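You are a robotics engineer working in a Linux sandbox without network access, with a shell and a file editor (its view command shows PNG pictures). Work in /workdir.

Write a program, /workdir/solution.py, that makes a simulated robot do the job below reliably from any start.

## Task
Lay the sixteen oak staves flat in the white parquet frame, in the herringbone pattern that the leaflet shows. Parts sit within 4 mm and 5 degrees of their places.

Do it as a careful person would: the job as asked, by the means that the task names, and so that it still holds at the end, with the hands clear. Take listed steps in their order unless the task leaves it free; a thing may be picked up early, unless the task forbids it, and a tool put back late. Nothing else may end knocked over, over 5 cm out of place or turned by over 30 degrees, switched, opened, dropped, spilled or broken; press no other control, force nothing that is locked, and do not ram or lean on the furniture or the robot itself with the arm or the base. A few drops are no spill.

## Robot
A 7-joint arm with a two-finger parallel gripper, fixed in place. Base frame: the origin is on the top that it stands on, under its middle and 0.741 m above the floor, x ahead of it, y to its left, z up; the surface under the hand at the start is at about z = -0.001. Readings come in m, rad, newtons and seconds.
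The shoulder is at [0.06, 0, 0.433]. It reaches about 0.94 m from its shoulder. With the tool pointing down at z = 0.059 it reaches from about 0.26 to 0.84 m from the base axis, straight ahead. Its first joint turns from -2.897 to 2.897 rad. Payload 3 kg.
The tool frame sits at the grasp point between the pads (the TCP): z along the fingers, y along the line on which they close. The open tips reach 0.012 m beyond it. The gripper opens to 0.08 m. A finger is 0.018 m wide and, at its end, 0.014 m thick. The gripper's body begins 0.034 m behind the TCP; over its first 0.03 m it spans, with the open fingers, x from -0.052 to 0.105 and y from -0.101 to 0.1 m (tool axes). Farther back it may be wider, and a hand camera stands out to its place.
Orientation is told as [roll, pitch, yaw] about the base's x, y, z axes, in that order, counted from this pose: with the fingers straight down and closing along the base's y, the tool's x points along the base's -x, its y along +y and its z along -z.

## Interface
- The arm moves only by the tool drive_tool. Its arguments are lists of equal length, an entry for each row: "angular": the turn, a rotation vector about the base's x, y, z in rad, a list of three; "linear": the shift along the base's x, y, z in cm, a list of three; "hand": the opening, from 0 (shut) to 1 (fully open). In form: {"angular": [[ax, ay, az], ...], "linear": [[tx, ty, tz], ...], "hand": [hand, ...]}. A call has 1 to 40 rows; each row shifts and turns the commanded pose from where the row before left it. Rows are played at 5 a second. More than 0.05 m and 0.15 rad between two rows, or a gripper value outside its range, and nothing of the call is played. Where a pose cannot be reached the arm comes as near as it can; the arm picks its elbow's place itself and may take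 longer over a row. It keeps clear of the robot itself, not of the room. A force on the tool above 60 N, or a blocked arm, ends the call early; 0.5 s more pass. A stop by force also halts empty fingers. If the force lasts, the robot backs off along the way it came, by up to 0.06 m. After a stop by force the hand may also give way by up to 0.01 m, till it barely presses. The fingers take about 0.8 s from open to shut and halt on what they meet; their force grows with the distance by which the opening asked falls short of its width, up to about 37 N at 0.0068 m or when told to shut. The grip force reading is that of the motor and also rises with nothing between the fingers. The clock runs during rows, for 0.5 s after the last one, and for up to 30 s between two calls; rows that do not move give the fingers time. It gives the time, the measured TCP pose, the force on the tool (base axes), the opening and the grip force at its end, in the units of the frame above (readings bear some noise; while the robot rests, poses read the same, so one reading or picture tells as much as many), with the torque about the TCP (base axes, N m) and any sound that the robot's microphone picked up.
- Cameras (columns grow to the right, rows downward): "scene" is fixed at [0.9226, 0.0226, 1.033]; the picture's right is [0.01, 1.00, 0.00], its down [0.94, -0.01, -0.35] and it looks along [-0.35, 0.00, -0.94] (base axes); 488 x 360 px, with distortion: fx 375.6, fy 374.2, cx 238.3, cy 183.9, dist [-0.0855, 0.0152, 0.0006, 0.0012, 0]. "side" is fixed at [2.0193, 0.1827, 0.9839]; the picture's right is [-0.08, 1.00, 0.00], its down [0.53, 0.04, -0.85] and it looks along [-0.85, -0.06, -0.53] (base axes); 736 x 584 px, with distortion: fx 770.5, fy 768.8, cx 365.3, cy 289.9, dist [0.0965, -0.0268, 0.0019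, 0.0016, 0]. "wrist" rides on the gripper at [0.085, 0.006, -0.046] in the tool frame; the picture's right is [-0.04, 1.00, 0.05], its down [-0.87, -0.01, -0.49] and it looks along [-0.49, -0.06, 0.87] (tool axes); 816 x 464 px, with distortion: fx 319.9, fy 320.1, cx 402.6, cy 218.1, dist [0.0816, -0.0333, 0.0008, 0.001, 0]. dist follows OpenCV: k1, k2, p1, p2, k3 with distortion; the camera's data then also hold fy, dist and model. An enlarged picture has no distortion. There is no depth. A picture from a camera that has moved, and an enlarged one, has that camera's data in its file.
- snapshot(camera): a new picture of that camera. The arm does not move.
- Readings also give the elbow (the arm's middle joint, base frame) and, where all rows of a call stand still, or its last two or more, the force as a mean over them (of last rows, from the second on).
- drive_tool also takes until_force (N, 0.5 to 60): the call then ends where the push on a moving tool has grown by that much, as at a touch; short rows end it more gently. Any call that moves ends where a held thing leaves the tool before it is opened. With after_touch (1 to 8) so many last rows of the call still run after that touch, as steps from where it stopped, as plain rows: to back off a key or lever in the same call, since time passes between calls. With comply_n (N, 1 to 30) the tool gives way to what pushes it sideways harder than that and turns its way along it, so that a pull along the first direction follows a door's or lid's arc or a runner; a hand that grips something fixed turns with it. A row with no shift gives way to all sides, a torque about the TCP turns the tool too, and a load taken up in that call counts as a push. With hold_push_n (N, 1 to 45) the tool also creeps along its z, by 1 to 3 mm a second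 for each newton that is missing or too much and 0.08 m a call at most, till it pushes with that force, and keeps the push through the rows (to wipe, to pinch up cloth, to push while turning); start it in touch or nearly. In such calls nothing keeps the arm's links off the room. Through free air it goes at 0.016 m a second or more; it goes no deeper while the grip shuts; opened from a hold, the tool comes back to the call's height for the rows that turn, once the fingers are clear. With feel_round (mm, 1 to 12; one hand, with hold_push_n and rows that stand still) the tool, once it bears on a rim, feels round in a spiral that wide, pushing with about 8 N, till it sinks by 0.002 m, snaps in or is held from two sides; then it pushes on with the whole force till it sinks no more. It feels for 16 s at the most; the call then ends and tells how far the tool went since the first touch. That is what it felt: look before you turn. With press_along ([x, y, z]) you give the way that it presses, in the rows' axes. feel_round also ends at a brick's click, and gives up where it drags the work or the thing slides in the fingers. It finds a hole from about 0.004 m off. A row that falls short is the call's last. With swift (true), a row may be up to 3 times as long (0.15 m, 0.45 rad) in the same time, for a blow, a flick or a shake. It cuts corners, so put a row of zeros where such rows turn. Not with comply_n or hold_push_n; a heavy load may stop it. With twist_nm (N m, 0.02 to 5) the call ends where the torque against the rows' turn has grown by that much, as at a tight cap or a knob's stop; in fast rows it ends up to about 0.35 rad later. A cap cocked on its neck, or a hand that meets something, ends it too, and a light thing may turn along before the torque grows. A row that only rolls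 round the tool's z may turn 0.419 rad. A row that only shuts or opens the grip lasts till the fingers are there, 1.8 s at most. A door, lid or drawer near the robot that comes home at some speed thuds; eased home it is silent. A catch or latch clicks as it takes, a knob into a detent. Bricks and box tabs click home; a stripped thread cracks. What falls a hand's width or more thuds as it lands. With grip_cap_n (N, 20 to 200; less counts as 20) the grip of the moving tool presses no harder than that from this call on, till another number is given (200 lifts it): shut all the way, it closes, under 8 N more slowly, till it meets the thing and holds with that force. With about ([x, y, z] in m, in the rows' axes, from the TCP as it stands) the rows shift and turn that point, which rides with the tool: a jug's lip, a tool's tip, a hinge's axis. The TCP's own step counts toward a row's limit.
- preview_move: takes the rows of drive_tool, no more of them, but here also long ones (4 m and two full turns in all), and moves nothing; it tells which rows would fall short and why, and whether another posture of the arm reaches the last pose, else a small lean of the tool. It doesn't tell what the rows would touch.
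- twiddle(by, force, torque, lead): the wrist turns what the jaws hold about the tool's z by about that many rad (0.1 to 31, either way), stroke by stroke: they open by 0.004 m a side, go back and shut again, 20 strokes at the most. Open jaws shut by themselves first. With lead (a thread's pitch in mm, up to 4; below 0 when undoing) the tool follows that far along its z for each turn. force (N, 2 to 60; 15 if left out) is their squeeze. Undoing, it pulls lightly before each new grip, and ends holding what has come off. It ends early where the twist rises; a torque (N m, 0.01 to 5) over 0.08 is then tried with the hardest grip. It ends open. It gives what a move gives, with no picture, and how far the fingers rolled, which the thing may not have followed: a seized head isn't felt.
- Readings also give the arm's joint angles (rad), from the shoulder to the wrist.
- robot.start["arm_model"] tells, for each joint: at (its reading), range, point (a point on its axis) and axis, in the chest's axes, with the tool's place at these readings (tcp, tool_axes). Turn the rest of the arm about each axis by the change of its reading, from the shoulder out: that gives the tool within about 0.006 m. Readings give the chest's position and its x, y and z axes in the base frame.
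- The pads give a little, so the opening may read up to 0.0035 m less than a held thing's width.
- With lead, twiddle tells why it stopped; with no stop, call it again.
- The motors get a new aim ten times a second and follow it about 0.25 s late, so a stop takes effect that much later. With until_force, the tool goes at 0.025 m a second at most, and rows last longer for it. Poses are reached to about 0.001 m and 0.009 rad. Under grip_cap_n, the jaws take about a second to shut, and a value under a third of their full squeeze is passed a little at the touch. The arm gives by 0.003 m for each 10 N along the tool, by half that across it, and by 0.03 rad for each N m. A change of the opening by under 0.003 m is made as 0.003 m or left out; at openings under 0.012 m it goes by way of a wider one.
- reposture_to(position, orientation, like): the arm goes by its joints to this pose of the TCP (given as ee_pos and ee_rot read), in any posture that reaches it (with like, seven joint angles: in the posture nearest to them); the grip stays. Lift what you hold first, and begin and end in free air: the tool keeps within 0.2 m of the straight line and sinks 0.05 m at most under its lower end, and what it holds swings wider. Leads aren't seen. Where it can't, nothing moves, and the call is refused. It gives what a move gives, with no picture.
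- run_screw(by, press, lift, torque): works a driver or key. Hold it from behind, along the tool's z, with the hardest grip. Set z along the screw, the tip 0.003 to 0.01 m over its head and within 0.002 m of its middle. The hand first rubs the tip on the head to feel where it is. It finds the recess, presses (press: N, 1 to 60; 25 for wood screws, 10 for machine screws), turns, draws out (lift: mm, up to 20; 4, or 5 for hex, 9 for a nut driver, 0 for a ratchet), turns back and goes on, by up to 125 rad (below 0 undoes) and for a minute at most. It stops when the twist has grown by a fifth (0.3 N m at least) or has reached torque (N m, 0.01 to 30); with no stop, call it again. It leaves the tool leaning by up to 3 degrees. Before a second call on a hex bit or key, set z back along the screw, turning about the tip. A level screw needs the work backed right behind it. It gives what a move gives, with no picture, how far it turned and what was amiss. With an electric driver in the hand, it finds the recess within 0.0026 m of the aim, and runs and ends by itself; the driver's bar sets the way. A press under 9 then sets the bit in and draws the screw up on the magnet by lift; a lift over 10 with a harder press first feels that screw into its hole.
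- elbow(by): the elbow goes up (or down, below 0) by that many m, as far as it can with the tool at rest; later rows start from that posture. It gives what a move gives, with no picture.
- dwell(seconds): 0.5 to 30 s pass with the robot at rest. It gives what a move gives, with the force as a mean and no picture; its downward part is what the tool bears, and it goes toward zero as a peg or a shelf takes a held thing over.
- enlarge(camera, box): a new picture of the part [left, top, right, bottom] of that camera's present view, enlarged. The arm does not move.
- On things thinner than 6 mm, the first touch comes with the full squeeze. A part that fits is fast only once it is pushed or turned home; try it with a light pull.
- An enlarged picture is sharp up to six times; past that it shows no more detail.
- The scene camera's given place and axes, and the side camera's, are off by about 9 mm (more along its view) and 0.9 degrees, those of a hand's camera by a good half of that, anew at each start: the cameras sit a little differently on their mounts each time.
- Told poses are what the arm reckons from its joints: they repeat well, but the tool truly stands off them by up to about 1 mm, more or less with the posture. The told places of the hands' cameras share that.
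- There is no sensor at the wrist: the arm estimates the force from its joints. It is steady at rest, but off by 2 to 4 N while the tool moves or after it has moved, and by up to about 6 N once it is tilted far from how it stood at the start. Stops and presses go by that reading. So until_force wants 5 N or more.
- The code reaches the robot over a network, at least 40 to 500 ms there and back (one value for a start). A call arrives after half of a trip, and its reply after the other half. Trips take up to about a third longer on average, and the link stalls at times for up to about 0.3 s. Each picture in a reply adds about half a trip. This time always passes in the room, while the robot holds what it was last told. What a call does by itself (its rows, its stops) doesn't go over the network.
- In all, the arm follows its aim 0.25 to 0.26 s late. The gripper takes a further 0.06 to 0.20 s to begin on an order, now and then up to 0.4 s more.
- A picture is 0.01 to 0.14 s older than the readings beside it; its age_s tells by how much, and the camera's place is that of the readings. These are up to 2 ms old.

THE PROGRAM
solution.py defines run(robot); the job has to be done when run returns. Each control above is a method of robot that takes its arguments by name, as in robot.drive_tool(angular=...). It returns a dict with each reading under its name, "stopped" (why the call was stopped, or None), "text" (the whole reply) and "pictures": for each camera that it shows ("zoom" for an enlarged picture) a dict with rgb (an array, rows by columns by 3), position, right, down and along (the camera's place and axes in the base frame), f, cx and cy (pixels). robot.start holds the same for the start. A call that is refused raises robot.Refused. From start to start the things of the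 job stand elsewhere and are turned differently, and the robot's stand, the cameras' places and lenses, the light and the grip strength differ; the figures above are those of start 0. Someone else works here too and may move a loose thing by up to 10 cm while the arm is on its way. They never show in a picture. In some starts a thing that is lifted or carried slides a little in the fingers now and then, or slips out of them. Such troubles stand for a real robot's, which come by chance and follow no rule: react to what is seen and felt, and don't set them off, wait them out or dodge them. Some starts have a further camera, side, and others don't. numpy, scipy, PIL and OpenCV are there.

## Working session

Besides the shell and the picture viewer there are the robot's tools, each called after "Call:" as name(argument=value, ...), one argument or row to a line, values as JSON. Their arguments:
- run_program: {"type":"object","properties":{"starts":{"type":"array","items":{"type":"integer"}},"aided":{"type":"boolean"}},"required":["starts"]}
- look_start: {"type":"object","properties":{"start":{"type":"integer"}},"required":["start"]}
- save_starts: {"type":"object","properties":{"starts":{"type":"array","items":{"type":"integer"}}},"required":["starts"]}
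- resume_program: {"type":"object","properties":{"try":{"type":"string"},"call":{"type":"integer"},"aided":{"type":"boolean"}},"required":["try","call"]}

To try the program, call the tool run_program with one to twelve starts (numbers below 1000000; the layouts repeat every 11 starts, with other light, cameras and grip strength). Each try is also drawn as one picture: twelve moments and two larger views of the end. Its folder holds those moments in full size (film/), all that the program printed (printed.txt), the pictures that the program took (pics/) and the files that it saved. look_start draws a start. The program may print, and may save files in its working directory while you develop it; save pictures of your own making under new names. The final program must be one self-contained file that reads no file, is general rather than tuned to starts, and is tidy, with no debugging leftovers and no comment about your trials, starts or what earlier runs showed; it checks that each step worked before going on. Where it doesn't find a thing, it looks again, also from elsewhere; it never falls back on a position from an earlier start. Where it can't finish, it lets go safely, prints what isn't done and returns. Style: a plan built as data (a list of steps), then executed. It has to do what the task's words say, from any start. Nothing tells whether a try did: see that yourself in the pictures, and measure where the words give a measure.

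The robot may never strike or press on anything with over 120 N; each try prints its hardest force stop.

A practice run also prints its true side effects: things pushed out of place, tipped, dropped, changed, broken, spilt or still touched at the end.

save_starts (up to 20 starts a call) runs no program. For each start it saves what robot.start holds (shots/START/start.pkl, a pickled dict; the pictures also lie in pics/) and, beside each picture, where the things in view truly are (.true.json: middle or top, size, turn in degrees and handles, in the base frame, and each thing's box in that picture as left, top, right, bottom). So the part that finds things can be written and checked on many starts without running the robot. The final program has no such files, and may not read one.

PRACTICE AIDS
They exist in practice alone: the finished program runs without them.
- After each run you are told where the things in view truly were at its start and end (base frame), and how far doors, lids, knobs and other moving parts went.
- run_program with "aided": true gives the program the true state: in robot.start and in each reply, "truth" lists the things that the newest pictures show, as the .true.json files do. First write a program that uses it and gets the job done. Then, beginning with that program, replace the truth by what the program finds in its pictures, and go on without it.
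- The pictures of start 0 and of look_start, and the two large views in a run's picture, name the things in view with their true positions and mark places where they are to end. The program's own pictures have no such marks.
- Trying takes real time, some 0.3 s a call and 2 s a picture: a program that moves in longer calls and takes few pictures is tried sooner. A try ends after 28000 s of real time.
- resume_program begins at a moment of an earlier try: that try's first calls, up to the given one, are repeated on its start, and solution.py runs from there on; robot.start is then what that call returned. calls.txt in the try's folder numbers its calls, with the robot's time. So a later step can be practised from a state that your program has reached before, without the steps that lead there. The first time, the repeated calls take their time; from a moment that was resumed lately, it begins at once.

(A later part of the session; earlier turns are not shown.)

Call:
run_program(
  starts=[2220,2221,3307],
)

```text
start 2220: the program ran to its end; ended at 1093 s after 524 calls; force stops 0; side effects: none; picture: runs/027_start2220/film.png
truly, at the start (base frame, m): parquet frame middle [0.496, 0.107, 0.004], turned 52.0 degrees; short pale stave middle [0.325, -0.099, 0.003], turned 149.0 degrees; square pale stave middle [0.237, -0.071, 0.003], turned 141.0 degrees; long dark stave middle [0.277, 0.022, 0.003], turned 143.0 degrees; long dark stave middle [0.75, 0.243, 0.003], turned 127.0 degrees; long dark stave middle [0.712, 0.17, 0.003], turned -32.0 degrees; short dark stave middle [0.649, 0.315, 0.003], turned 121.0 degrees; square dark stave middle [0.583, 0.389, 0.003], turned 151.0 degrees; square pale stave middle [0.18, 0.023, 0.003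], turned 143.0 degrees; short pale stave middle [0.248, -0.175, 0.003], turned 153.0 degrees; long pale stave middle [0.465, -0.126, 0.003], turned 143.0 degrees; long pale stave middle [0.408, -0.202, 0.003], turned 144.0 degrees; long pale stave middle [0.353, -0.276, 0.003], turned 159.0 degrees; long pale stave middle [0.831, 0.283, 0.003], turned -46.0 degrees; square dark stave middle [0.593, 0.48, 0.003], turned 154.0 degrees; short dark stave middle [0.724, 0.407, 0.003], turned 136.0 degrees
truly, at the end (base frame, m): parquet frame middle [0.496, 0.107, 0.004], turned 52.0 degrees; short pale stave middle [0.365, 0.107, 0.015], turned -128.0 degrees; square pale stave middle [0.384, 0.066, 0.015], turned -128.0 degrees; long dark stave middle [0.607, 0.149, 0.015], turned 142.0 degrees; long dark stave middle [0.447, 0.016, 0.015], turned 142.0 degrees; long dark stave middle [0.434, 0.129, 0.015], turned -38.0 degrees; short dark stave middle [0.443, 0.172, 0.015], turned 142.0 degrees; square dark stave middle [0.453, 0.216, 0.015], turned 142.0 degrees; square pale stave middle [0.479, 0.249, 0.015], turned -129.0 degrees; short pale stave middle [0.498, 0.209, 0.015], turned -128.0 degrees; long pale stave middle [0.517, 0.168, 0.015], turned -128.0 degrees; long pale stave middle [0.537, -0.004, 0.015], turned -128.0 degrees; long pale stave middle [0.522, 0.11, 0.015], turned -128.0 degrees; long pale stave middle [0.528, 0.054, 0.015], turned -128.0 degrees; square dark stave middle [0.585, 0.06, 0.015], turned 142.0 degrees; short dark stave middle [0.596, 0.103, 0.015], turned 141.0 degrees
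While trying to lay the short dark stave at column 5, row 1: the short dark stave slipped out of the fingers.
16 of 16 staves are laid and checked.

start 2221: the program ran to its end; ended at 1338 s after 636 calls; force stops 0; side effects: none; picture: runs/027_start2221/film.png
truly, at the start (base frame, m): parquet frame middle [0.494, 0.127, 0.009], turned 45.0 degrees; short pale stave middle [0.256, -0.115, 0.008], turned 115.0 degrees; square pale stave middle [0.615, 0.44, 0.008], turned 141.0 degrees; long dark stave middle [0.723, 0.158, 0.008], turned 148.0 degrees; long dark stave middle [0.765, 0.22, 0.008], turned 131.0 degrees; long dark stave middle [0.817, 0.291, 0.008], turned 138.0 degrees; short dark stave middle [0.666, 0.327, 0.008], turned 139.0 degrees; square dark stave middle [0.552, 0.412, 0.008], turned 159.0 degrees; square pale stave middle [0.21, -0.033, 0.008], turned 120.0 degrees; short pale stave middle [0.729, 0.391, 0.008], turned 144.0 degrees; long pale stave middle [0.427, -0.089, 0.008], turned 132.0 degrees; long pale stave middle [0.359, -0.158, 0.008], turned 140.0 degrees; long pale stave middle [0.309, -0.254, 0.008], turned 134.0 degrees; long pale stave middle [0.342, 0.009, 0.008], turned 135.0 degrees; square dark stave middle [0.192, 0.028, 0.008], turned 111.0 degrees; short dark stave middle [0.301, -0.054, 0.008], turned 145.0 degrees
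truly, at the end (base frame, m): parquet frame middle [0.493, 0.127, 0.009], turned 45.0 degrees; short pale stave middle [0.506, 0.222, 0.02], turned 45.0 degrees; square pale stave middle [0.384, 0.1, 0.02], turned -135.0 degrees; long dark stave middle [0.438, 0.153, 0.02], turned 135.0 degrees; long dark stave middle [0.438, 0.046, 0.02], turned 135.0 degrees; long dark stave middle [0.601, 0.155, 0.02], turned 136.0 degrees; short dark stave middle [0.451, 0.194, 0.02], turned 135.0 degrees; square dark stave middle [0.464, 0.234, 0.02], turned 135.0 degrees; square pale stave middle [0.492, 0.263, 0.02], turned 45.0 degrees; short pale stave middle [0.37, 0.14, 0.02], turned -135.0 degrees; long pale stave middle [0.518, 0.18, 0.02], turned 45.0 degrees; long pale stave middle [0.52, 0.018, 0.02], turned -135.0 degrees; long pale stave middle [0.519, 0.128, 0.02], turned 45.0 degrees; long pale stave middle [0.519, 0.073, 0.02], turned 45.0 degrees; square dark stave middle [0.573, 0.073, 0.02], turned 135.0 degrees; short dark stave middle [0.587, 0.113, 0.02], turned 135.0 degrees
While trying to lay the short dark stave at column 4, row 5: the arm was stopped in row 8: the held thing left the tool.
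16 of 16 staves are laid and checked.

start 3307: the program ran to its end; ended at 1220 s after 526 calls; force stops 0; side effects: none; picture: runs/027_start3307/film.png
truly, at the start (base frame, m): parquet frame middle [0.459, 0.179, 0.005], turned 58.0 degrees; short pale stave middle [0.28, -0.013, 0.004], turned 130.0 degrees; square pale stave middle [0.211, 0.111, 0.004], turned 149.0 degrees; long dark stave middle [0.309, 0.075, 0.004], turned 144.0 degrees; long dark stave middle [0.261, -0.192, 0.004], turned 133.0 degrees; long dark stave middle [0.693, 0.238, 0.004], turned -57.0 degrees; short dark stave middle [0.615, 0.408, 0.004], turned 157.0 degrees; square dark stave middle [0.506, 0.529, 0.004], turned 144.0 degrees; square pale stave middle [0.536, 0.473, 0.004], turned 134.0 degrees; short pale stave middle [0.283, -0.105, 0.004], turned 124.0 degrees; long pale stave middle [0.426, -0.04, 0.004], turned 129.0 degrees; long pale stave middle [0.381, -0.094, 0.004], turned 131.0 degrees; long pale stave middle [0.739, 0.341, 0.004], turned 123.0 degrees; long pale stave middle [0.789, 0.397, 0.004], turned -64.0 degrees; square dark stave middle [0.19, -0.058, 0.004], turned 140.0 degrees; short dark stave middle [0.68, 0.457, 0.004], turned 167.0 degrees
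truly, at the end (base frame, m): parquet frame middle [0.459, 0.179, 0.005], turned 58.0 degrees; short pale stave middle [0.45, 0.272, 0.015], turned 58.0 degrees; square pale stave middle [0.429, 0.309, 0.015], turned -122.0 degrees; long dark stave middle [0.423, 0.089, 0.015], turned 148.0 degrees; long dark stave middle [0.556, 0.229, 0.015], turned 148.0 degrees; long dark stave middle [0.412, 0.141, 0.015], turned -32.0 degrees; short dark stave middle [0.551, 0.186, 0.015], turned 148.0 degrees; square dark stave middle [0.408, 0.275, 0.015], turned 148.0 degrees; square pale stave middle [0.36, 0.129, 0.015], turned 58.0 degrees; short pale stave middle [0.339, 0.165, 0.015], turned 58.0 degrees; long pale stave middle [0.483, 0.184, 0.015], turned 58.0 degrees; long pale stave middle [0.472, 0.237, 0.015], turned 58.0 degrees; long pale stave middle [0.508, 0.08, 0.015], turned 58.0 degrees; long pale stave middle [0.495, 0.132, 0.015], turned -122.0 degrees; square dark stave middle [0.548, 0.144, 0.015], turned 58.0 degrees; short dark stave middle [0.404, 0.234, 0.015], turned 148.0 degrees
While trying to lay the square dark stave at column 4, row 1: the arm was stopped in row 8: the held thing left the tool.
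16 of 16 staves are laid and checked.
```

```bash
cd /workdir/dev && cat >> ends.txt <<'EOF'
2220 496 107 52|365 107 -128|384 66 -128|607 149 142|447 16 142|434 129 -38|443 172 142|453 216 142|479 249 -129|498 209 -128|517 168 -128|537 -4 -128|522 110 -128|528 54 -128|585 60 142|596 103 141
2221 493 127 45|506 222 45|384 100 -135|438 153 135|438 46 135|601 155 136|451 194 135|464 234 135|492 263 45|370 140 -135|518 180 45|520 18 -135|519 128 45|519 73 45|573 73 135|587 113 135
3307 459 179 58|450 272 58|429 309 -122|423 89 148|556 229 148|412 141 -32|551 186 148|408 275 148|360 129 58|339 165 58|483 184 58|472 237 58|508 80 58|495 132 -122|548 144 58|404 234 148
EOF
python3 meas.py; cat meas.py; ls ../runs | tail -20; ls ../runs/027_start3307; cat ../runs/027_start3307/printed.txt; wc -l ../src/*.py
```

```text
2200 worst 2.8 mm, 1 deg, distinct places 15
2201 worst 3.4 mm, 1 deg, distinct places 15
2202 worst 2.4 mm, 1 deg, distinct places 15
2203 worst 2.1 mm, 0 deg, distinct places 15
2204 worst 2.3 mm, 0 deg, distinct places 15
2205 worst 3.7 mm, 0 deg, distinct places 15
2206 worst 2.5 mm, 1 deg, distinct places 15
2207 worst 2.9 mm, 0 deg, distinct places 15
2208 worst 2.3 mm, 1 deg, distinct places 15
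2220 worst 3.2 mm, 1 deg, distinct places 15
2221 worst 2.2 mm, 1 deg, distinct places 15
3307 worst 2.4 mm, 90 deg, distinct places 15
from rec import *
K=[(2,1),(1,1),(3,0),(3,0),(3,0),(2,0),(1,0),(1,1),(2,1),(3,1),(3,1),(3,1),(3,1),(1,0),(2,0)]
for l in open('ends.txt'):
    s,rest=l.split(' ',1); s=int(s); A=np.array([p.split() for p in rest.split('|')],float)
    r=Run(f'025_start{110+(s%11 or 11)}'); b,_=state(r.L['state'])
    sc=max(next(t for t in r.L['end'] if 'frame' in t['name'])['size'])/FRAME_OUTER
    R=turn_z(np.radians(A[0,2]))[:2,:2]; E=[]
    for (c,p),a in zip(K,A[1:]):
        e,pl=min(((norm((a[:2]-A[0,:2])@R-q.middle*40*sc),q) for q in b.places if (q.cells,q.pale)==(c,p)),key=lambda x:x[0])
        E.append((e,abs(wrap(a[2]-A[0,2]-(0 if pl.across else 90),180)),pl))
    print(s,f'worst {max(e[0] for e in E):.1f} mm, {max(e[1] for e in E):.0f} deg, distinct places {len({e[2] for e in E})}')
025_start114
025_start115
025_start116
025_start117
025_start118
025_start119
025_start120
025_start121
026_start2200
026_start2201
026_start2202
026_start2203
026_start2204
026_start2205
026_start2206
026_start2207
026_start2208
027_start2220
027_start2221
027_start3307
calls.txt
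film
film.png
pics
printed.txt
solution.py
While trying to lay the square dark stave at column 4, row 1: the arm was stopped in row 8: the held thing left the tool.
16 of 16 staves are laid and checked.
   222 ../src/a_geometry.py
   294 ../src/b_vision.py
   138 ../src/c_leaflet.py
   226 ../src/d_staves.py
   314 ../src/e_arm.py
   397 ../src/f_bench.py
   165 ../src/g_eyes.py
   547 ../src/h_job.py
  2303 total
```

```bash
cd /workdir && cat src/h_job.py
```

```text
# ---------------------------------------------------------------- the job

ATTEMPTS = 8
TOLERANCE = 0.0034
SQUEEZE = 0.008
STROKE_ROWS = 18
# How a stave may have slid in the fingers, ever more: along itself, out of them, and turning on the pads.
SLIDES = ((0.0007, 0.0001, 0.005), (0.005, 0.003, 0.01), (0.005, 0.003, 0.08), (0.01, 0.004, 0.2))
NEARBY = (FLAT / 4, FLAT, FLAT * 2)


class Job:
    """The actions that the plan's steps name. Each raises Setback where it did not work."""

    def __init__(self, robot):
        self.robot, self.arm, self.bench = robot, Arm(robot), Bench()
        self.eyes = Eyes(robot, self.arm, self.bench)
        self.held = None
        self.awkward = []
        self.slipped = []
        self.unchecked = set()
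        self.frame_doubted = False
        JOBS.append(self) #D

    def travel(self, pose):
        self.arm.travel(pose, self.bench.obstacles(), self.bench.wary().fence, self.held)

    # -- getting to know the bench

    def survey(self):
        """Finds frame and leaflet, feels the height of the frame's floor and calibrates the hand camera."""
        arm, bench, eyes = self.arm, self.bench, self.eyes
        bench.frame = bench.sheet = None
        arm.open_to(FULL_GAP)
        spotted = sorted((spot_frame(View(picture)) for picture in self.robot.start["pictures"].values()),
                         key=lambda item: -item[0])
        bench.frame, overview = eyes.find_frame([frame.centre for merit, frame in spotted if merit > FRAME_MERIT])
        others = [overview, *filter(None, (eyes.look_from(*view) for view in SURVEY_VIEWS))]
        front = eyes.look_from(*LEAFLET_VIEW)
        if front is None:
            raise Setback("the leaflet cannot be looked at")
        eyes.survey = [front, *others]
        eyes.calibrate()
        for yaw, (x, y) in ((np.pi / 2, (0.0, -0.03)), (0, (-0.03, 0.0))):
            self.travel(Pose(bench.spot(x, y, 0.08), tool_axes(bench.frame.yaw + yaw)))
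            eyes.survey.append(eyes.snap())
        arm.open_to(0)
        arm.move(Pose(bench.spot(0, 0, 0.04), arm.pose.axes), 0.012)
        touched = arm.touch(arm.pose.shifted(-0.03 * UP))
        floor = arm.pose.position[2] - TIP
        arm.rise(0.06)
        if not touched:
            raise Setback("the frame's floor was not felt")
        eyes.calibrate(floor)
        sheet, agreement = find_leaflet(bench.frame, front, others)
        log('leaflet', bench.frame.local(sheet.centre), agreement) #D
        if agreement < 0.45:
            raise Setback("the leaflet is not to be seen")
        bench.sheet, bench.palette = sheet, Palette.beside(bench.frame, others)

    def read_leaflet(self):
        """Reads the pattern off the drawing; where that fails, the next try finds the leaflet anew."""
        if self.bench.sheet is None:
            self.survey()
        bench, drawing = self.bench, drawing_box(self.bench.sheet)
        self.arm.open_to(FULL_GAP)
        for aside, lean, distance in itertools.product((0, -0.4, 0.4), (0.35, 0.1), (0.24, 0.32)):
            view = self.eyes.look(drawing.centre, bench.sheet.yaw + np.pi / 2 + aside, lean, distance)
            places = view and (read_pattern(bench.sheet, view)
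                               or read_pattern(bench.sheet, self.eyes.zoom(view, drawing.grown(0.015))))
            if places:
                bench.places = laying_order(places)
                log('pattern', hash(tuple(places)) % 1000) #D
                return
        self.withdraw()
        bench.sheet = None
        raise Setback("the leaflet's drawing cannot be read")

    def find_all_staves(self):
        """Finds the staves in the survey's pictures, then in new ones from other places while any are missing."""
        bench, eyes = self.bench, self.eyes
        if eyes.survey:
            eyes.stock(bench.spot(-0.05, 0.05), (0.6, 0.36), eyes.survey)
            eyes.survey = []
        for x, y in SEARCH_SPOTS:
            if bench.missing():
                if bench.outline is None:
                    bench.clutter = [box for box in bench.clutter if norm(box.centre - bench.spot(x, y)) > 0.18]
                with contextlib.suppress(Setback):
                    self.look_again(bench.spot(x, y), 0.34)
        if bench.missing():
            raise Setback(f"not found: {', '.join(bench.missing())}")
        if bench.outline is None:
            self.awkward = [stave.centre for stave in bench.loose
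                            if not any(grips(self.arm, stave, bench.obstacles(but=stave)))]
        bench.stake_out()

    def look_again(self, point, distance=0.26):
        """Brings the frame and the staves round the point up to date."""
        self.arm.open_to(FULL_GAP)
        views = self.eyes.look_round(point, distance, count=3)
        if not self.eyes.track_frame(views):
            self.eyes.refind_frame()
            self.unchecked |= set(self.bench.laid)
        self.eyes.find_stray(point, views)
        self.eyes.stock(point, (0.22, 0.22), views)

    def sight(self, stave, views):
        """The loose stave as the views show it; if they do not, it counts as missing."""
        bench = self.bench
        spreads = (FREE / 4, FREE) if bench.astray(stave) else NEARBY
        seen = self.eyes.recognise(stave, views, spreads, bench.covers(but=stave))
        bench.loose.remove(stave)
        if seen is None:
            raise Setback(f"the {stave.kind} is not where it was", stave.centre)
        if seen.cells == 1 and not seen.on_edge:
            seen = with_grain(seen, views[0])
        bench.loose.append(seen)
        return seen

    # -- taking a stave

    def best_grip(self, staves, place, close_by=False):
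        """The best grip on one of the staves; those beside awkward ones go first, to make room."""
        arm, bench, rated = self.arm, self.bench, []
        yaw = arm.pose.angles[0] if close_by or place is None else bench.frame.yaw + bench.ideal(place).yaw
        for stave in staves:
            apart = min([0.2, *(norm(point - stave.centre) for point in self.awkward)])
            for grip in grips(arm, stave, bench.obstacles(but=stave), margin=0.0007 if close_by else 0.002):
                way = placing(arm, bench, place, stave.relative(*grip.pose)) if place else (False, 0)
                if way:
                    overhang = max(0, -hand_room(grip.pose, grip.opening, bench.wary().fence))
                    swing = abs(grip.pose.angles[0] - yaw)
                    rated.append((grip.cost + 50 * way[1] + 20 * overhang + 0.1 * swing + 4 * apart, grip))
        return min(rated, key=lambda item: item[0], default=(0, None))[1]

    def pick(self, grip, place):
        """Looks at the stave from just above, grips it and lifts it."""
        arm, bench = self.arm, self.bench
        for _ in range(3):
            arm.open_to(max(grip.opening, PITCH))
            self.travel(grip.pose.shifted(HOVER * UP))
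            stave = self.sight(grip.stave, [self.eyes.snap()])
            grip = self.best_grip([stave], place, close_by=True)
            if grip is None:
                raise Setback(f"there is no room to grip the {stave.kind}")
            if norm(turn_between(arm.pose.axes, grip.pose.axes)) < 0.3:
                break
        arm.open_to(grip.opening)
        self.travel(grip.pose.shifted(0.02 * stave.axes[:, 2]))
        if not arm.edge_to(grip.pose):
            arm.rise(HOVER)
            raise Setback("a finger met something beside the stave", stave.centre)
        arm.open_to(2 * stave.half[1] - SQUEEZE)
        log(' grip', stave.kind, stave.centre, grip.cost, (arm.gap - 2 * stave.half[1]) * 1000, (arm.pose.position - grip.pose.position) * 1000) #D
        if abs(arm.gap - 2 * stave.half[1] + 0.001) > 0.003:
            arm.open_to(grip.opening)
            arm.rise(HOVER)
            bench.loose.remove(stave)
            raise Setback(f"the fingers did not close on the {stave.kind}", stave.centre)
        bench.loose.remove(stave)
        self.held = stave.relative(at_height(grip.pose.position, arm.pose.position[2]), grip.pose.axes)
        arm.rise(max(0.02, bench.frame.top + 0.022 - stave.bottom))
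        self.check_grip()

    def has_lost_hold(self):
        return self.arm.gap < 2 * self.held.half[1] - 0.0045

    def check_grip(self):
        if self.has_lost_hold():
            raise Setback(f"the {self.held.kind} slipped out of the fingers")

    def drag(self, drag):
        """Skims in over the stave's way, takes the stave along it and comes off again."""
        arm = self.arm
        arm.open_to(drag.opening)
        self.travel(drag.end.shifted(drag.skim))
        got_over = arm.edge_to(drag.start.shifted(drag.skim))
        if got_over and drag.opening:
            self.tow(drag)
        elif got_over:
            self.stroke(drag)
        log(' drag', drag.stave.kind, drag.stave.centre, drag.moved.centre - drag.stave.centre, drag.start.angles, drag.opening) #D
        arm.move(drag.end.shifted(drag.skim))
        if not got_over:
            raise Setback("the hand did not get over the stave", drag.stave.centre)

    def tow(self, drag):
        """Pinches the stave and takes it along just clear of the table."""
        arm = self.arm
        if arm.edge_to(drag.start):
            arm.open_to(2 * drag.stave.half[1] - SQUEEZE)
            log('  tow', arm.gap) #D
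            arm.rise(0.002)
            arm.edge_to(drag.end.shifted(0.002 * UP))
            arm.open_to(drag.opening)
        arm.rise(drag.start.position[2] + drag.skim[2] - arm.pose.position[2])

    def stroke(self, drag):
        """Draws the stave along slowly under a light press, feeling for its top anew after each short stroke."""
        arm, stave = self.arm, drag.stave
        way = [drag.start, *straight(drag.start, drag.end, 0.002, 0.03)]
        for first in range(0, len(way) - 1, STROKE_ROWS):
            part = way[first:first + STROKE_ROWS + 1]
            touched = arm.touch(part[0].shifted((stave.centre[2] - stave.top + 0.002) * UP))
            sunk = arm.pose.position[2] - part[0].position[2]
            pressed = [pose.shifted((sunk - 0.0007 * stave.cells) * UP) for pose in (part[0], *part, part[-1])]
            drawn = touched and not arm.drive(pressed, until_force=18)
            log('  stroke', touched, sunk * 1000, arm.reading['ft_force'], (arm.reading['stopped'] or '')[:18]) #D
            arm.rise(drag.skim[2] - sunk)
            if not drawn:
                return

    def make_room(self, staves):
        """Drags one of the staves, or a neighbour, to where it can be gripped, or takes a neighbour away."""
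        arm, bench, eyes = self.arm, self.bench, self.eyes
        staves = sorted(staves, key=lambda stave: -min(box.distance(stave.centre) for box in (*STAND, bench.sheet)))
        drag = first_of(freeing_drag(arm, bench, stave, self.slipped) for stave in staves)
        if drag:
            arm.open_to(FULL_GAP)
            seen = self.sight(drag.stave, eyes.look_round(drag.stave.centre, 0.24, count=1))
            if norm(seen.centre - drag.stave.centre) < 0.004:
                self.drag(drag)
                self.follow_drag(drag, seen)
            return
        for neighbour in sorted(bench.loose, key=lambda other: other.distance(staves[0].centre)):
            grip = neighbour.distance(staves[0].centre) < 0.19 and self.best_grip([neighbour], None)
            if grip:
                self.pick(grip, None)
                self.put_aside(keep_off=staves[0].centre)
                return
        raise Setback(f"no {staves[0].kind} can be reached", staves[0].centre)

    def follow_drag(self, drag, stave):
        """Finds the dragged stave again, and notes a slant of the fingertips with which it stayed behind."""
        bench, way = self.bench, drag.moved.centre - stave.centre
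        bench.loose.remove(stave)
        if not bench.astray(stave):
            views = self.eyes.look_round(drag.moved.centre, 0.26, count=1)
            self.eyes.stock(drag.moved.centre, (0.16, 0.16), views)
        if bench.missing():
            self.look_again(stave.centre + 0.3 * way)
        slant = abs(drag.start.angles[1:])
        if norm(slant) > 0.3 and any(norm(other.centre - stave.centre) < min(0.015, 0.4 * norm(way))
                                     for other in bench.loose):
            log(' SLIPPED', slant) #D
            self.slipped = [*self.slipped[-3:], slant]

    def take(self, place):
        for _ in range(7):
            self.find_all_staves()
            staves = [stave for stave in self.bench.loose if stave.kind == place.kind]
            grip = self.best_grip([stave for stave in staves if not stave.on_edge], place)
            if grip:
                self.pick(grip, place)
                return
            if any(map(self.bench.astray, staves)):
                break
            self.make_room(staves)
        raise Setback(f"no {place.kind} came free")

    # -- putting it down

    def let_go(self):
        """Opens the fingers a little; gives the stave as it was held."""
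        stave, self.held = self.held.carried(*self.arm.pose), None
        self.arm.open_to(self.arm.gap + 0.008)
        return stave

    def put_aside(self, keep_off=None):
        """Sets the held stave down flat on the table."""
        arm, bench = self.arm, self.bench
        parked = parking(arm, bench, self.held, keep_off)
        if parked is None:
            raise Setback("there is no free spot on the table")
        log(' park', parked.centre, parked.on_edge) #D
        pose = pose_for(self.held, parked)
        self.travel(pose.shifted(HOVER * UP))
        self.check_grip()
        arm.touch(pose.shifted(-0.004 * UP))
        self.let_go()
        if parked.on_edge:
            arm.edge_to(arm.pose.shifted(toppling_nudge(parked)))
            arm.rise(0.03)
            self.look_again(at_rest(parked).centre)
        else:
            arm.rise(0.03)
            bench.loose.append(parked)

    def clear_strays(self):
        """Lays flat on the table what has fallen on the frame, on other staves or on its edge."""
        bench = self.bench
        for _ in range(6):
            self.find_all_staves()
            stray = max(filter(bench.astray, bench.loose), key=lambda stave: stave.top, default=None)
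            if stray is None:
                return
            self.unchecked |= bench.laid_near(stray, 0.015)
            place, grip = bench.place_of(stray), self.best_grip([stray], None)
            if place:
                bench.loose.remove(stray)
                self.note_laid(place, stray)
            elif grip:
                self.pick(grip, None)
                self.put_aside()
            else:
                self.make_room([stray])
        raise Setback("a fallen stave cannot be cleared away")

    def note_laid(self, place, stave):
        ideal = self.bench.ideal(place)
        self.bench.laid[place] = replace(ideal, centre=at_height(self.bench.in_frame(stave).centre, ideal.centre[2]))
        self.unchecked.add(place)

    def aims(self, place):
        """The tool's poses for lowering the held stave into the frame and for having it home."""
        way = placing(self.arm, self.bench, place, self.held)
        if way is None:
            raise Setback("there is no room for the hand over the place")
        turned, short = way
        return [pose_for(self.held, target.nudged(HALF_TURN) if turned else target)
                .shifted(-short * self.bench.frame.axes[:, 1]) for target in self.bench.slot(place)]

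    def measure_held(self):
        """Finds the frame and, where the camera sees enough of it, the held stave in one picture."""
        self.check_grip()
        view, pose = self.eyes.snap(), self.arm.pose
        spreads = [(np.array([[along, 0.0004, out], [0.005, turning, 0.005]]) @ abs(self.held.axes)).ravel()
                   for along, out, turning in SLIDES]
        expected = self.held.carried(*pose)
        seen = self.eyes.recognise(expected, [view], spreads, ())
        if seen is None and len(seen_pieces(expected, view, ())) > LEAST_PIECES:
            raise Setback(f"the {self.held.kind} does not sit in the fingers as expected")
        self.held = (seen or expected).relative(*pose)
        self.check_frame(view, [seen or expected])

    def check_frame(self, view, covers=()):
        """A close view shows little of the frame: its doubt calls for a wider look, once for each stave."""
        if not self.eyes.track_frame([view], covers) and not self.frame_doubted:
            self.frame_doubted = True
            raise Setback("the frame does not seem to be where it was", self.bench.frame.centre)

    def insert(self, place):
        """Lowers the held stave into its slot, slides it home and lets go."""
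        arm, bench = self.arm, self.bench
        above = (THICK * bench.scale + 0.004) * UP
        self.travel(self.aims(place)[0].shifted(above + 0.008 * UP))
        fumble(self) #D
        for nudge in ((0, 0), (1, -1), (-1, 1), (1, 1), (-1, -1)):
            self.measure_held()
            entry, home = self.aims(place)
            entry = entry.shifted(bench.frame.axes[:, :2] @ nudge * 0.001)
            arm.move(entry.shifted(above))
            arm.touch(entry.shifted(-0.002 * UP))
            self.check_grip()
            # Between laid staves the fingertips stop on these, with the stave as high as they overlap it.
            height = arm.pose.position[2] - entry.position[2]
            lapped = self.held.carried(*entry).top - min(box.carried(*entry).bottom for box in finger_boxes(arm.gap))
            log(' insert', bench.leeway(place).ravel() * 1000, 'h', height * 1000, lapped * 1000, 'err', (arm.pose.position - entry.position) @ bench.frame.axes[:, :2] * 1000, np.degrees(turn_between(entry.axes, arm.pose.axes)), arm.reading['ft_force']) #D
            if height < lapped + 0.002:
                break
            arm.move(entry.shifted(above + 0.008 * UP))
        else:
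            self.unchecked |= bench.laid_near(bench.slot(place)[1], 0.01)
            raise Setback(f"the {place.kind} does not go into its slot", entry.position)
        arm.move(entry.shifted((height + 0.001) * UP))
        arm.move(home.shifted((height + 0.001) * UP), 0.0015)
        log(' home', (arm.pose.position - home.position) @ bench.frame.axes[:, :2] * 1000, arm.reading['ft_force'] @ bench.frame.axes) #D
        self.note_laid(place, self.let_go())
        self.frame_doubted = False
        arm.rise(0.03)

    # -- checking what is laid

    def inspect(self, place):
        """Looks at the laid stave from just above and feels whether it lies on the frame's floor."""
        arm, bench, eyes = self.arm, self.bench, self.eyes
        stave = bench.on_frame(bench.laid[place])
        arm.open_to(max(arm.opening, PITCH))
        if stave.grown([0, 0, 0.06]).distance(arm.pose.position) > 0:
            self.travel(self.over(stave))
        view = eyes.snap()
        self.check_frame(view)
        stave, covers = bench.on_frame(bench.laid[place]), bench.covers(but=place)
        seen = eyes.recognise(stave, [view], NEARBY, covers)
        flat = abs(self.feel_top(seen or stave)) < 0.002
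        if flat and seen is None:
            arm.open_to(FULL_GAP)
            seen = eyes.recognise(stave, eyes.look_round(stave.centre, 0.2), NEARBY, covers)
        if not flat or seen is None:
            del bench.laid[place]
            self.unchecked.discard(place)
            raise Setback(f"the {place.kind} does not lie flat in its place", stave.centre)
        bench.laid[place] = bench.in_frame(seen)
        log(' laid', (bench.laid[place].centre - bench.ideal(place).centre)[:2] * 1000, np.degrees(wrap(bench.laid[place].yaw, np.pi / 2))) #D

    def feel_top(self, stave):
        """How much higher than expected the stave's top is, after a firmer press where it stands proud."""
        arm = self.arm
        arm.open_to(0)
        self.travel(self.over(stave))
        top = Pose(at_height(arm.pose.position, stave.top + TIP), arm.pose.axes)
        for force in (TOUCH_FORCE, 15):
            arm.touch(top.shifted(-0.004 * UP), force)
            proud = arm.pose.position[2] - top.position[2]
            if proud < 0.002:
                break
        arm.rise(0.03)
        log(' proud', proud * 1000) #D
        return proud

    def over(self, stave):
        """An upright pose above a laid stave, with as little turning of the hand as may be."""
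        arm, bench = self.arm, self.bench
        for back, swing in itertools.product((0, 0.012), sorted(np.radians(np.arange(-180, 180, 15)), key=abs)):
            pose = Pose(at_height(stave.centre, stave.top + TIP + 0.025) - back * bench.frame.axes[:, 1],
                        tool_axes(arm.pose.angles[0] + swing))
            if all(arm.fits(pose.shifted(-down * UP), arm.gap, [*bench.leaflet_parts(), *STAND]) for down in (0, 0.03)):
                return pose
        raise Setback(f"the hand cannot get over the laid {stave.kind}")

    def settle(self, place):
        """Inspects a laid stave, and draws it home where it lies short of that."""
        arm, bench = self.arm, self.bench
        for tucks_left in (3, 2, 1, 0):
            self.inspect(place)
            stave, home = bench.on_frame(bench.laid[place]), bench.slot(place)[1]
            targets = [home] if tucks_left > 1 else [home, bench.on_frame(bench.ideal(place))]
            if any(target.offset(stave) < 0.0025 for target in targets):
                self.unchecked.discard(place)
                return
            obstacles = [*bench.leaflet_parts(), *STAND]
            drag = tucks_left and pressing_drag(arm, stave, home, obstacles, presses(arm, stave, obstacles))
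            if not drag:
                raise Setback(f"the {place.kind} does not come home")
            self.drag(drag)
            bench.laid[place] = bench.in_frame(home)
            arm.rise(0.02)

    def lay(self, place):
        """Lays the place's stave, once all that come before it are known to lie right."""
        bench = self.bench
        self.clear_strays()
        for due in bench.places[:bench.places.index(place) + 1]:
            if due not in bench.laid:
                self.take(due)
                self.insert(due)
            if due in self.unchecked:
                self.settle(due)

    def review(self):
        """Looks over the whole floor; a stave that is not plainly in its place is inspected again."""
        bench, eyes = self.bench, self.eyes
        self.lay(bench.places[-1])
        views = self.withdraw(count=2)
        if not eyes.track_frame(views):
            raise Setback("the frame is not where it was", bench.frame.centre)
        for place in bench.places:
            ideal, covers = bench.on_frame(bench.ideal(place)), bench.covers(but=place)
            seen = eyes.recognise(bench.on_frame(bench.laid[place]), views, NEARBY[:1], covers)
            if seen is None or norm(seen.centre - ideal.centre) > TOLERANCE \
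                    or bench.palette.belies(seen, face_colours(seen, views, covers)):
                log('DOUBT', place.name, seen and norm(seen.centre - ideal.centre)) #D
                self.unchecked.add(place)
        self.lay(bench.places[-1])

    def withdraw(self, count=1):
        """Takes the open hand well above the frame; gives what it sees from there."""
        self.arm.open_to(FULL_GAP)
        return self.eyes.look_round(self.bench.frame.centre, 0.28, count)

    # -- when something went wrong

    def recover(self, setback):
        """Frees the hand and looks again where things are in doubt."""
        if self.held is not None and self.has_lost_hold():
            self.held, setback.point = None, self.held.carried(*self.arm.pose).centre
            self.arm.rise(0.03)
        elif self.held is not None:
            self.put_aside()
        if setback.point is not None:
            self.look_again(at_height(setback.point, self.bench.frame.top))

    def give_up(self):
        """Sets down what is held, where it is if there is no better spot, and takes the hand away."""
        for action in (self.put_aside, self.set_down):
            with contextlib.suppress(Setback):
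                if self.held is not None and not self.has_lost_hold():
                    action()
        self.held = None
        with contextlib.suppress(Setback):
            if self.bench.sheet is not None:
                self.withdraw()

    def set_down(self):
        self.arm.touch(Pose(at_height(self.arm.pose.position, self.bench.frame.bottom + TIP), self.arm.pose.axes))
        self.let_go()
        self.arm.rise(0.03)


@dataclass
class Step:
    name: str
    action: object
    arguments: tuple = ()


PREPARATION = [Step("survey the bench", Job.survey),
               Step("read the leaflet", Job.read_leaflet),
               Step("find the staves", Job.find_all_staves)]


def build_plan(places):
    return [*(Step(f"lay the {place.name}", Job.lay, (place,)) for place in places),
            Step("check the finished floor", Job.review),
            Step("take the hand away", Job.withdraw)]


def execute(job, steps):
    """Carries the steps out in their order; gives the names of those that are left undone."""
    for index, step in enumerate(steps):
        setback = None
        log('STEP', step.name, job.arm.reading['time'], round(time.process_time())) #D
        for _ in range(ATTEMPTS):
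            try:
                if setback:
                    job.recover(setback)
                step.action(job, *step.arguments)
                break
            except (Setback, job.robot.Refused, ValueError) as trouble:
                setback = trouble if isinstance(trouble, Setback) else Setback(str(trouble))
                if setback is not trouble: log(traceback.format_exc()) #D
                print(f"While trying to {step.name}: {setback}.")
                log('SETBACK', trouble, job.arm.reading['time'], len(SNAPS), job.arm.reading['stopped']) #D
        else:
            return [step.name for step in steps[index:]]
    return []


def run(robot):
    job = Job(robot)
    undone = execute(job, PREPARATION)
    undone = [*undone, "lay the staves"] if undone else execute(job, build_plan(job.bench.places))
    if undone:
        job.give_up()
        print(f"Not done: {'; '.join(undone)}.")
    print(f"{len(set(job.bench.laid) - job.unchecked)} of {STAVES} staves are laid and checked.")
```

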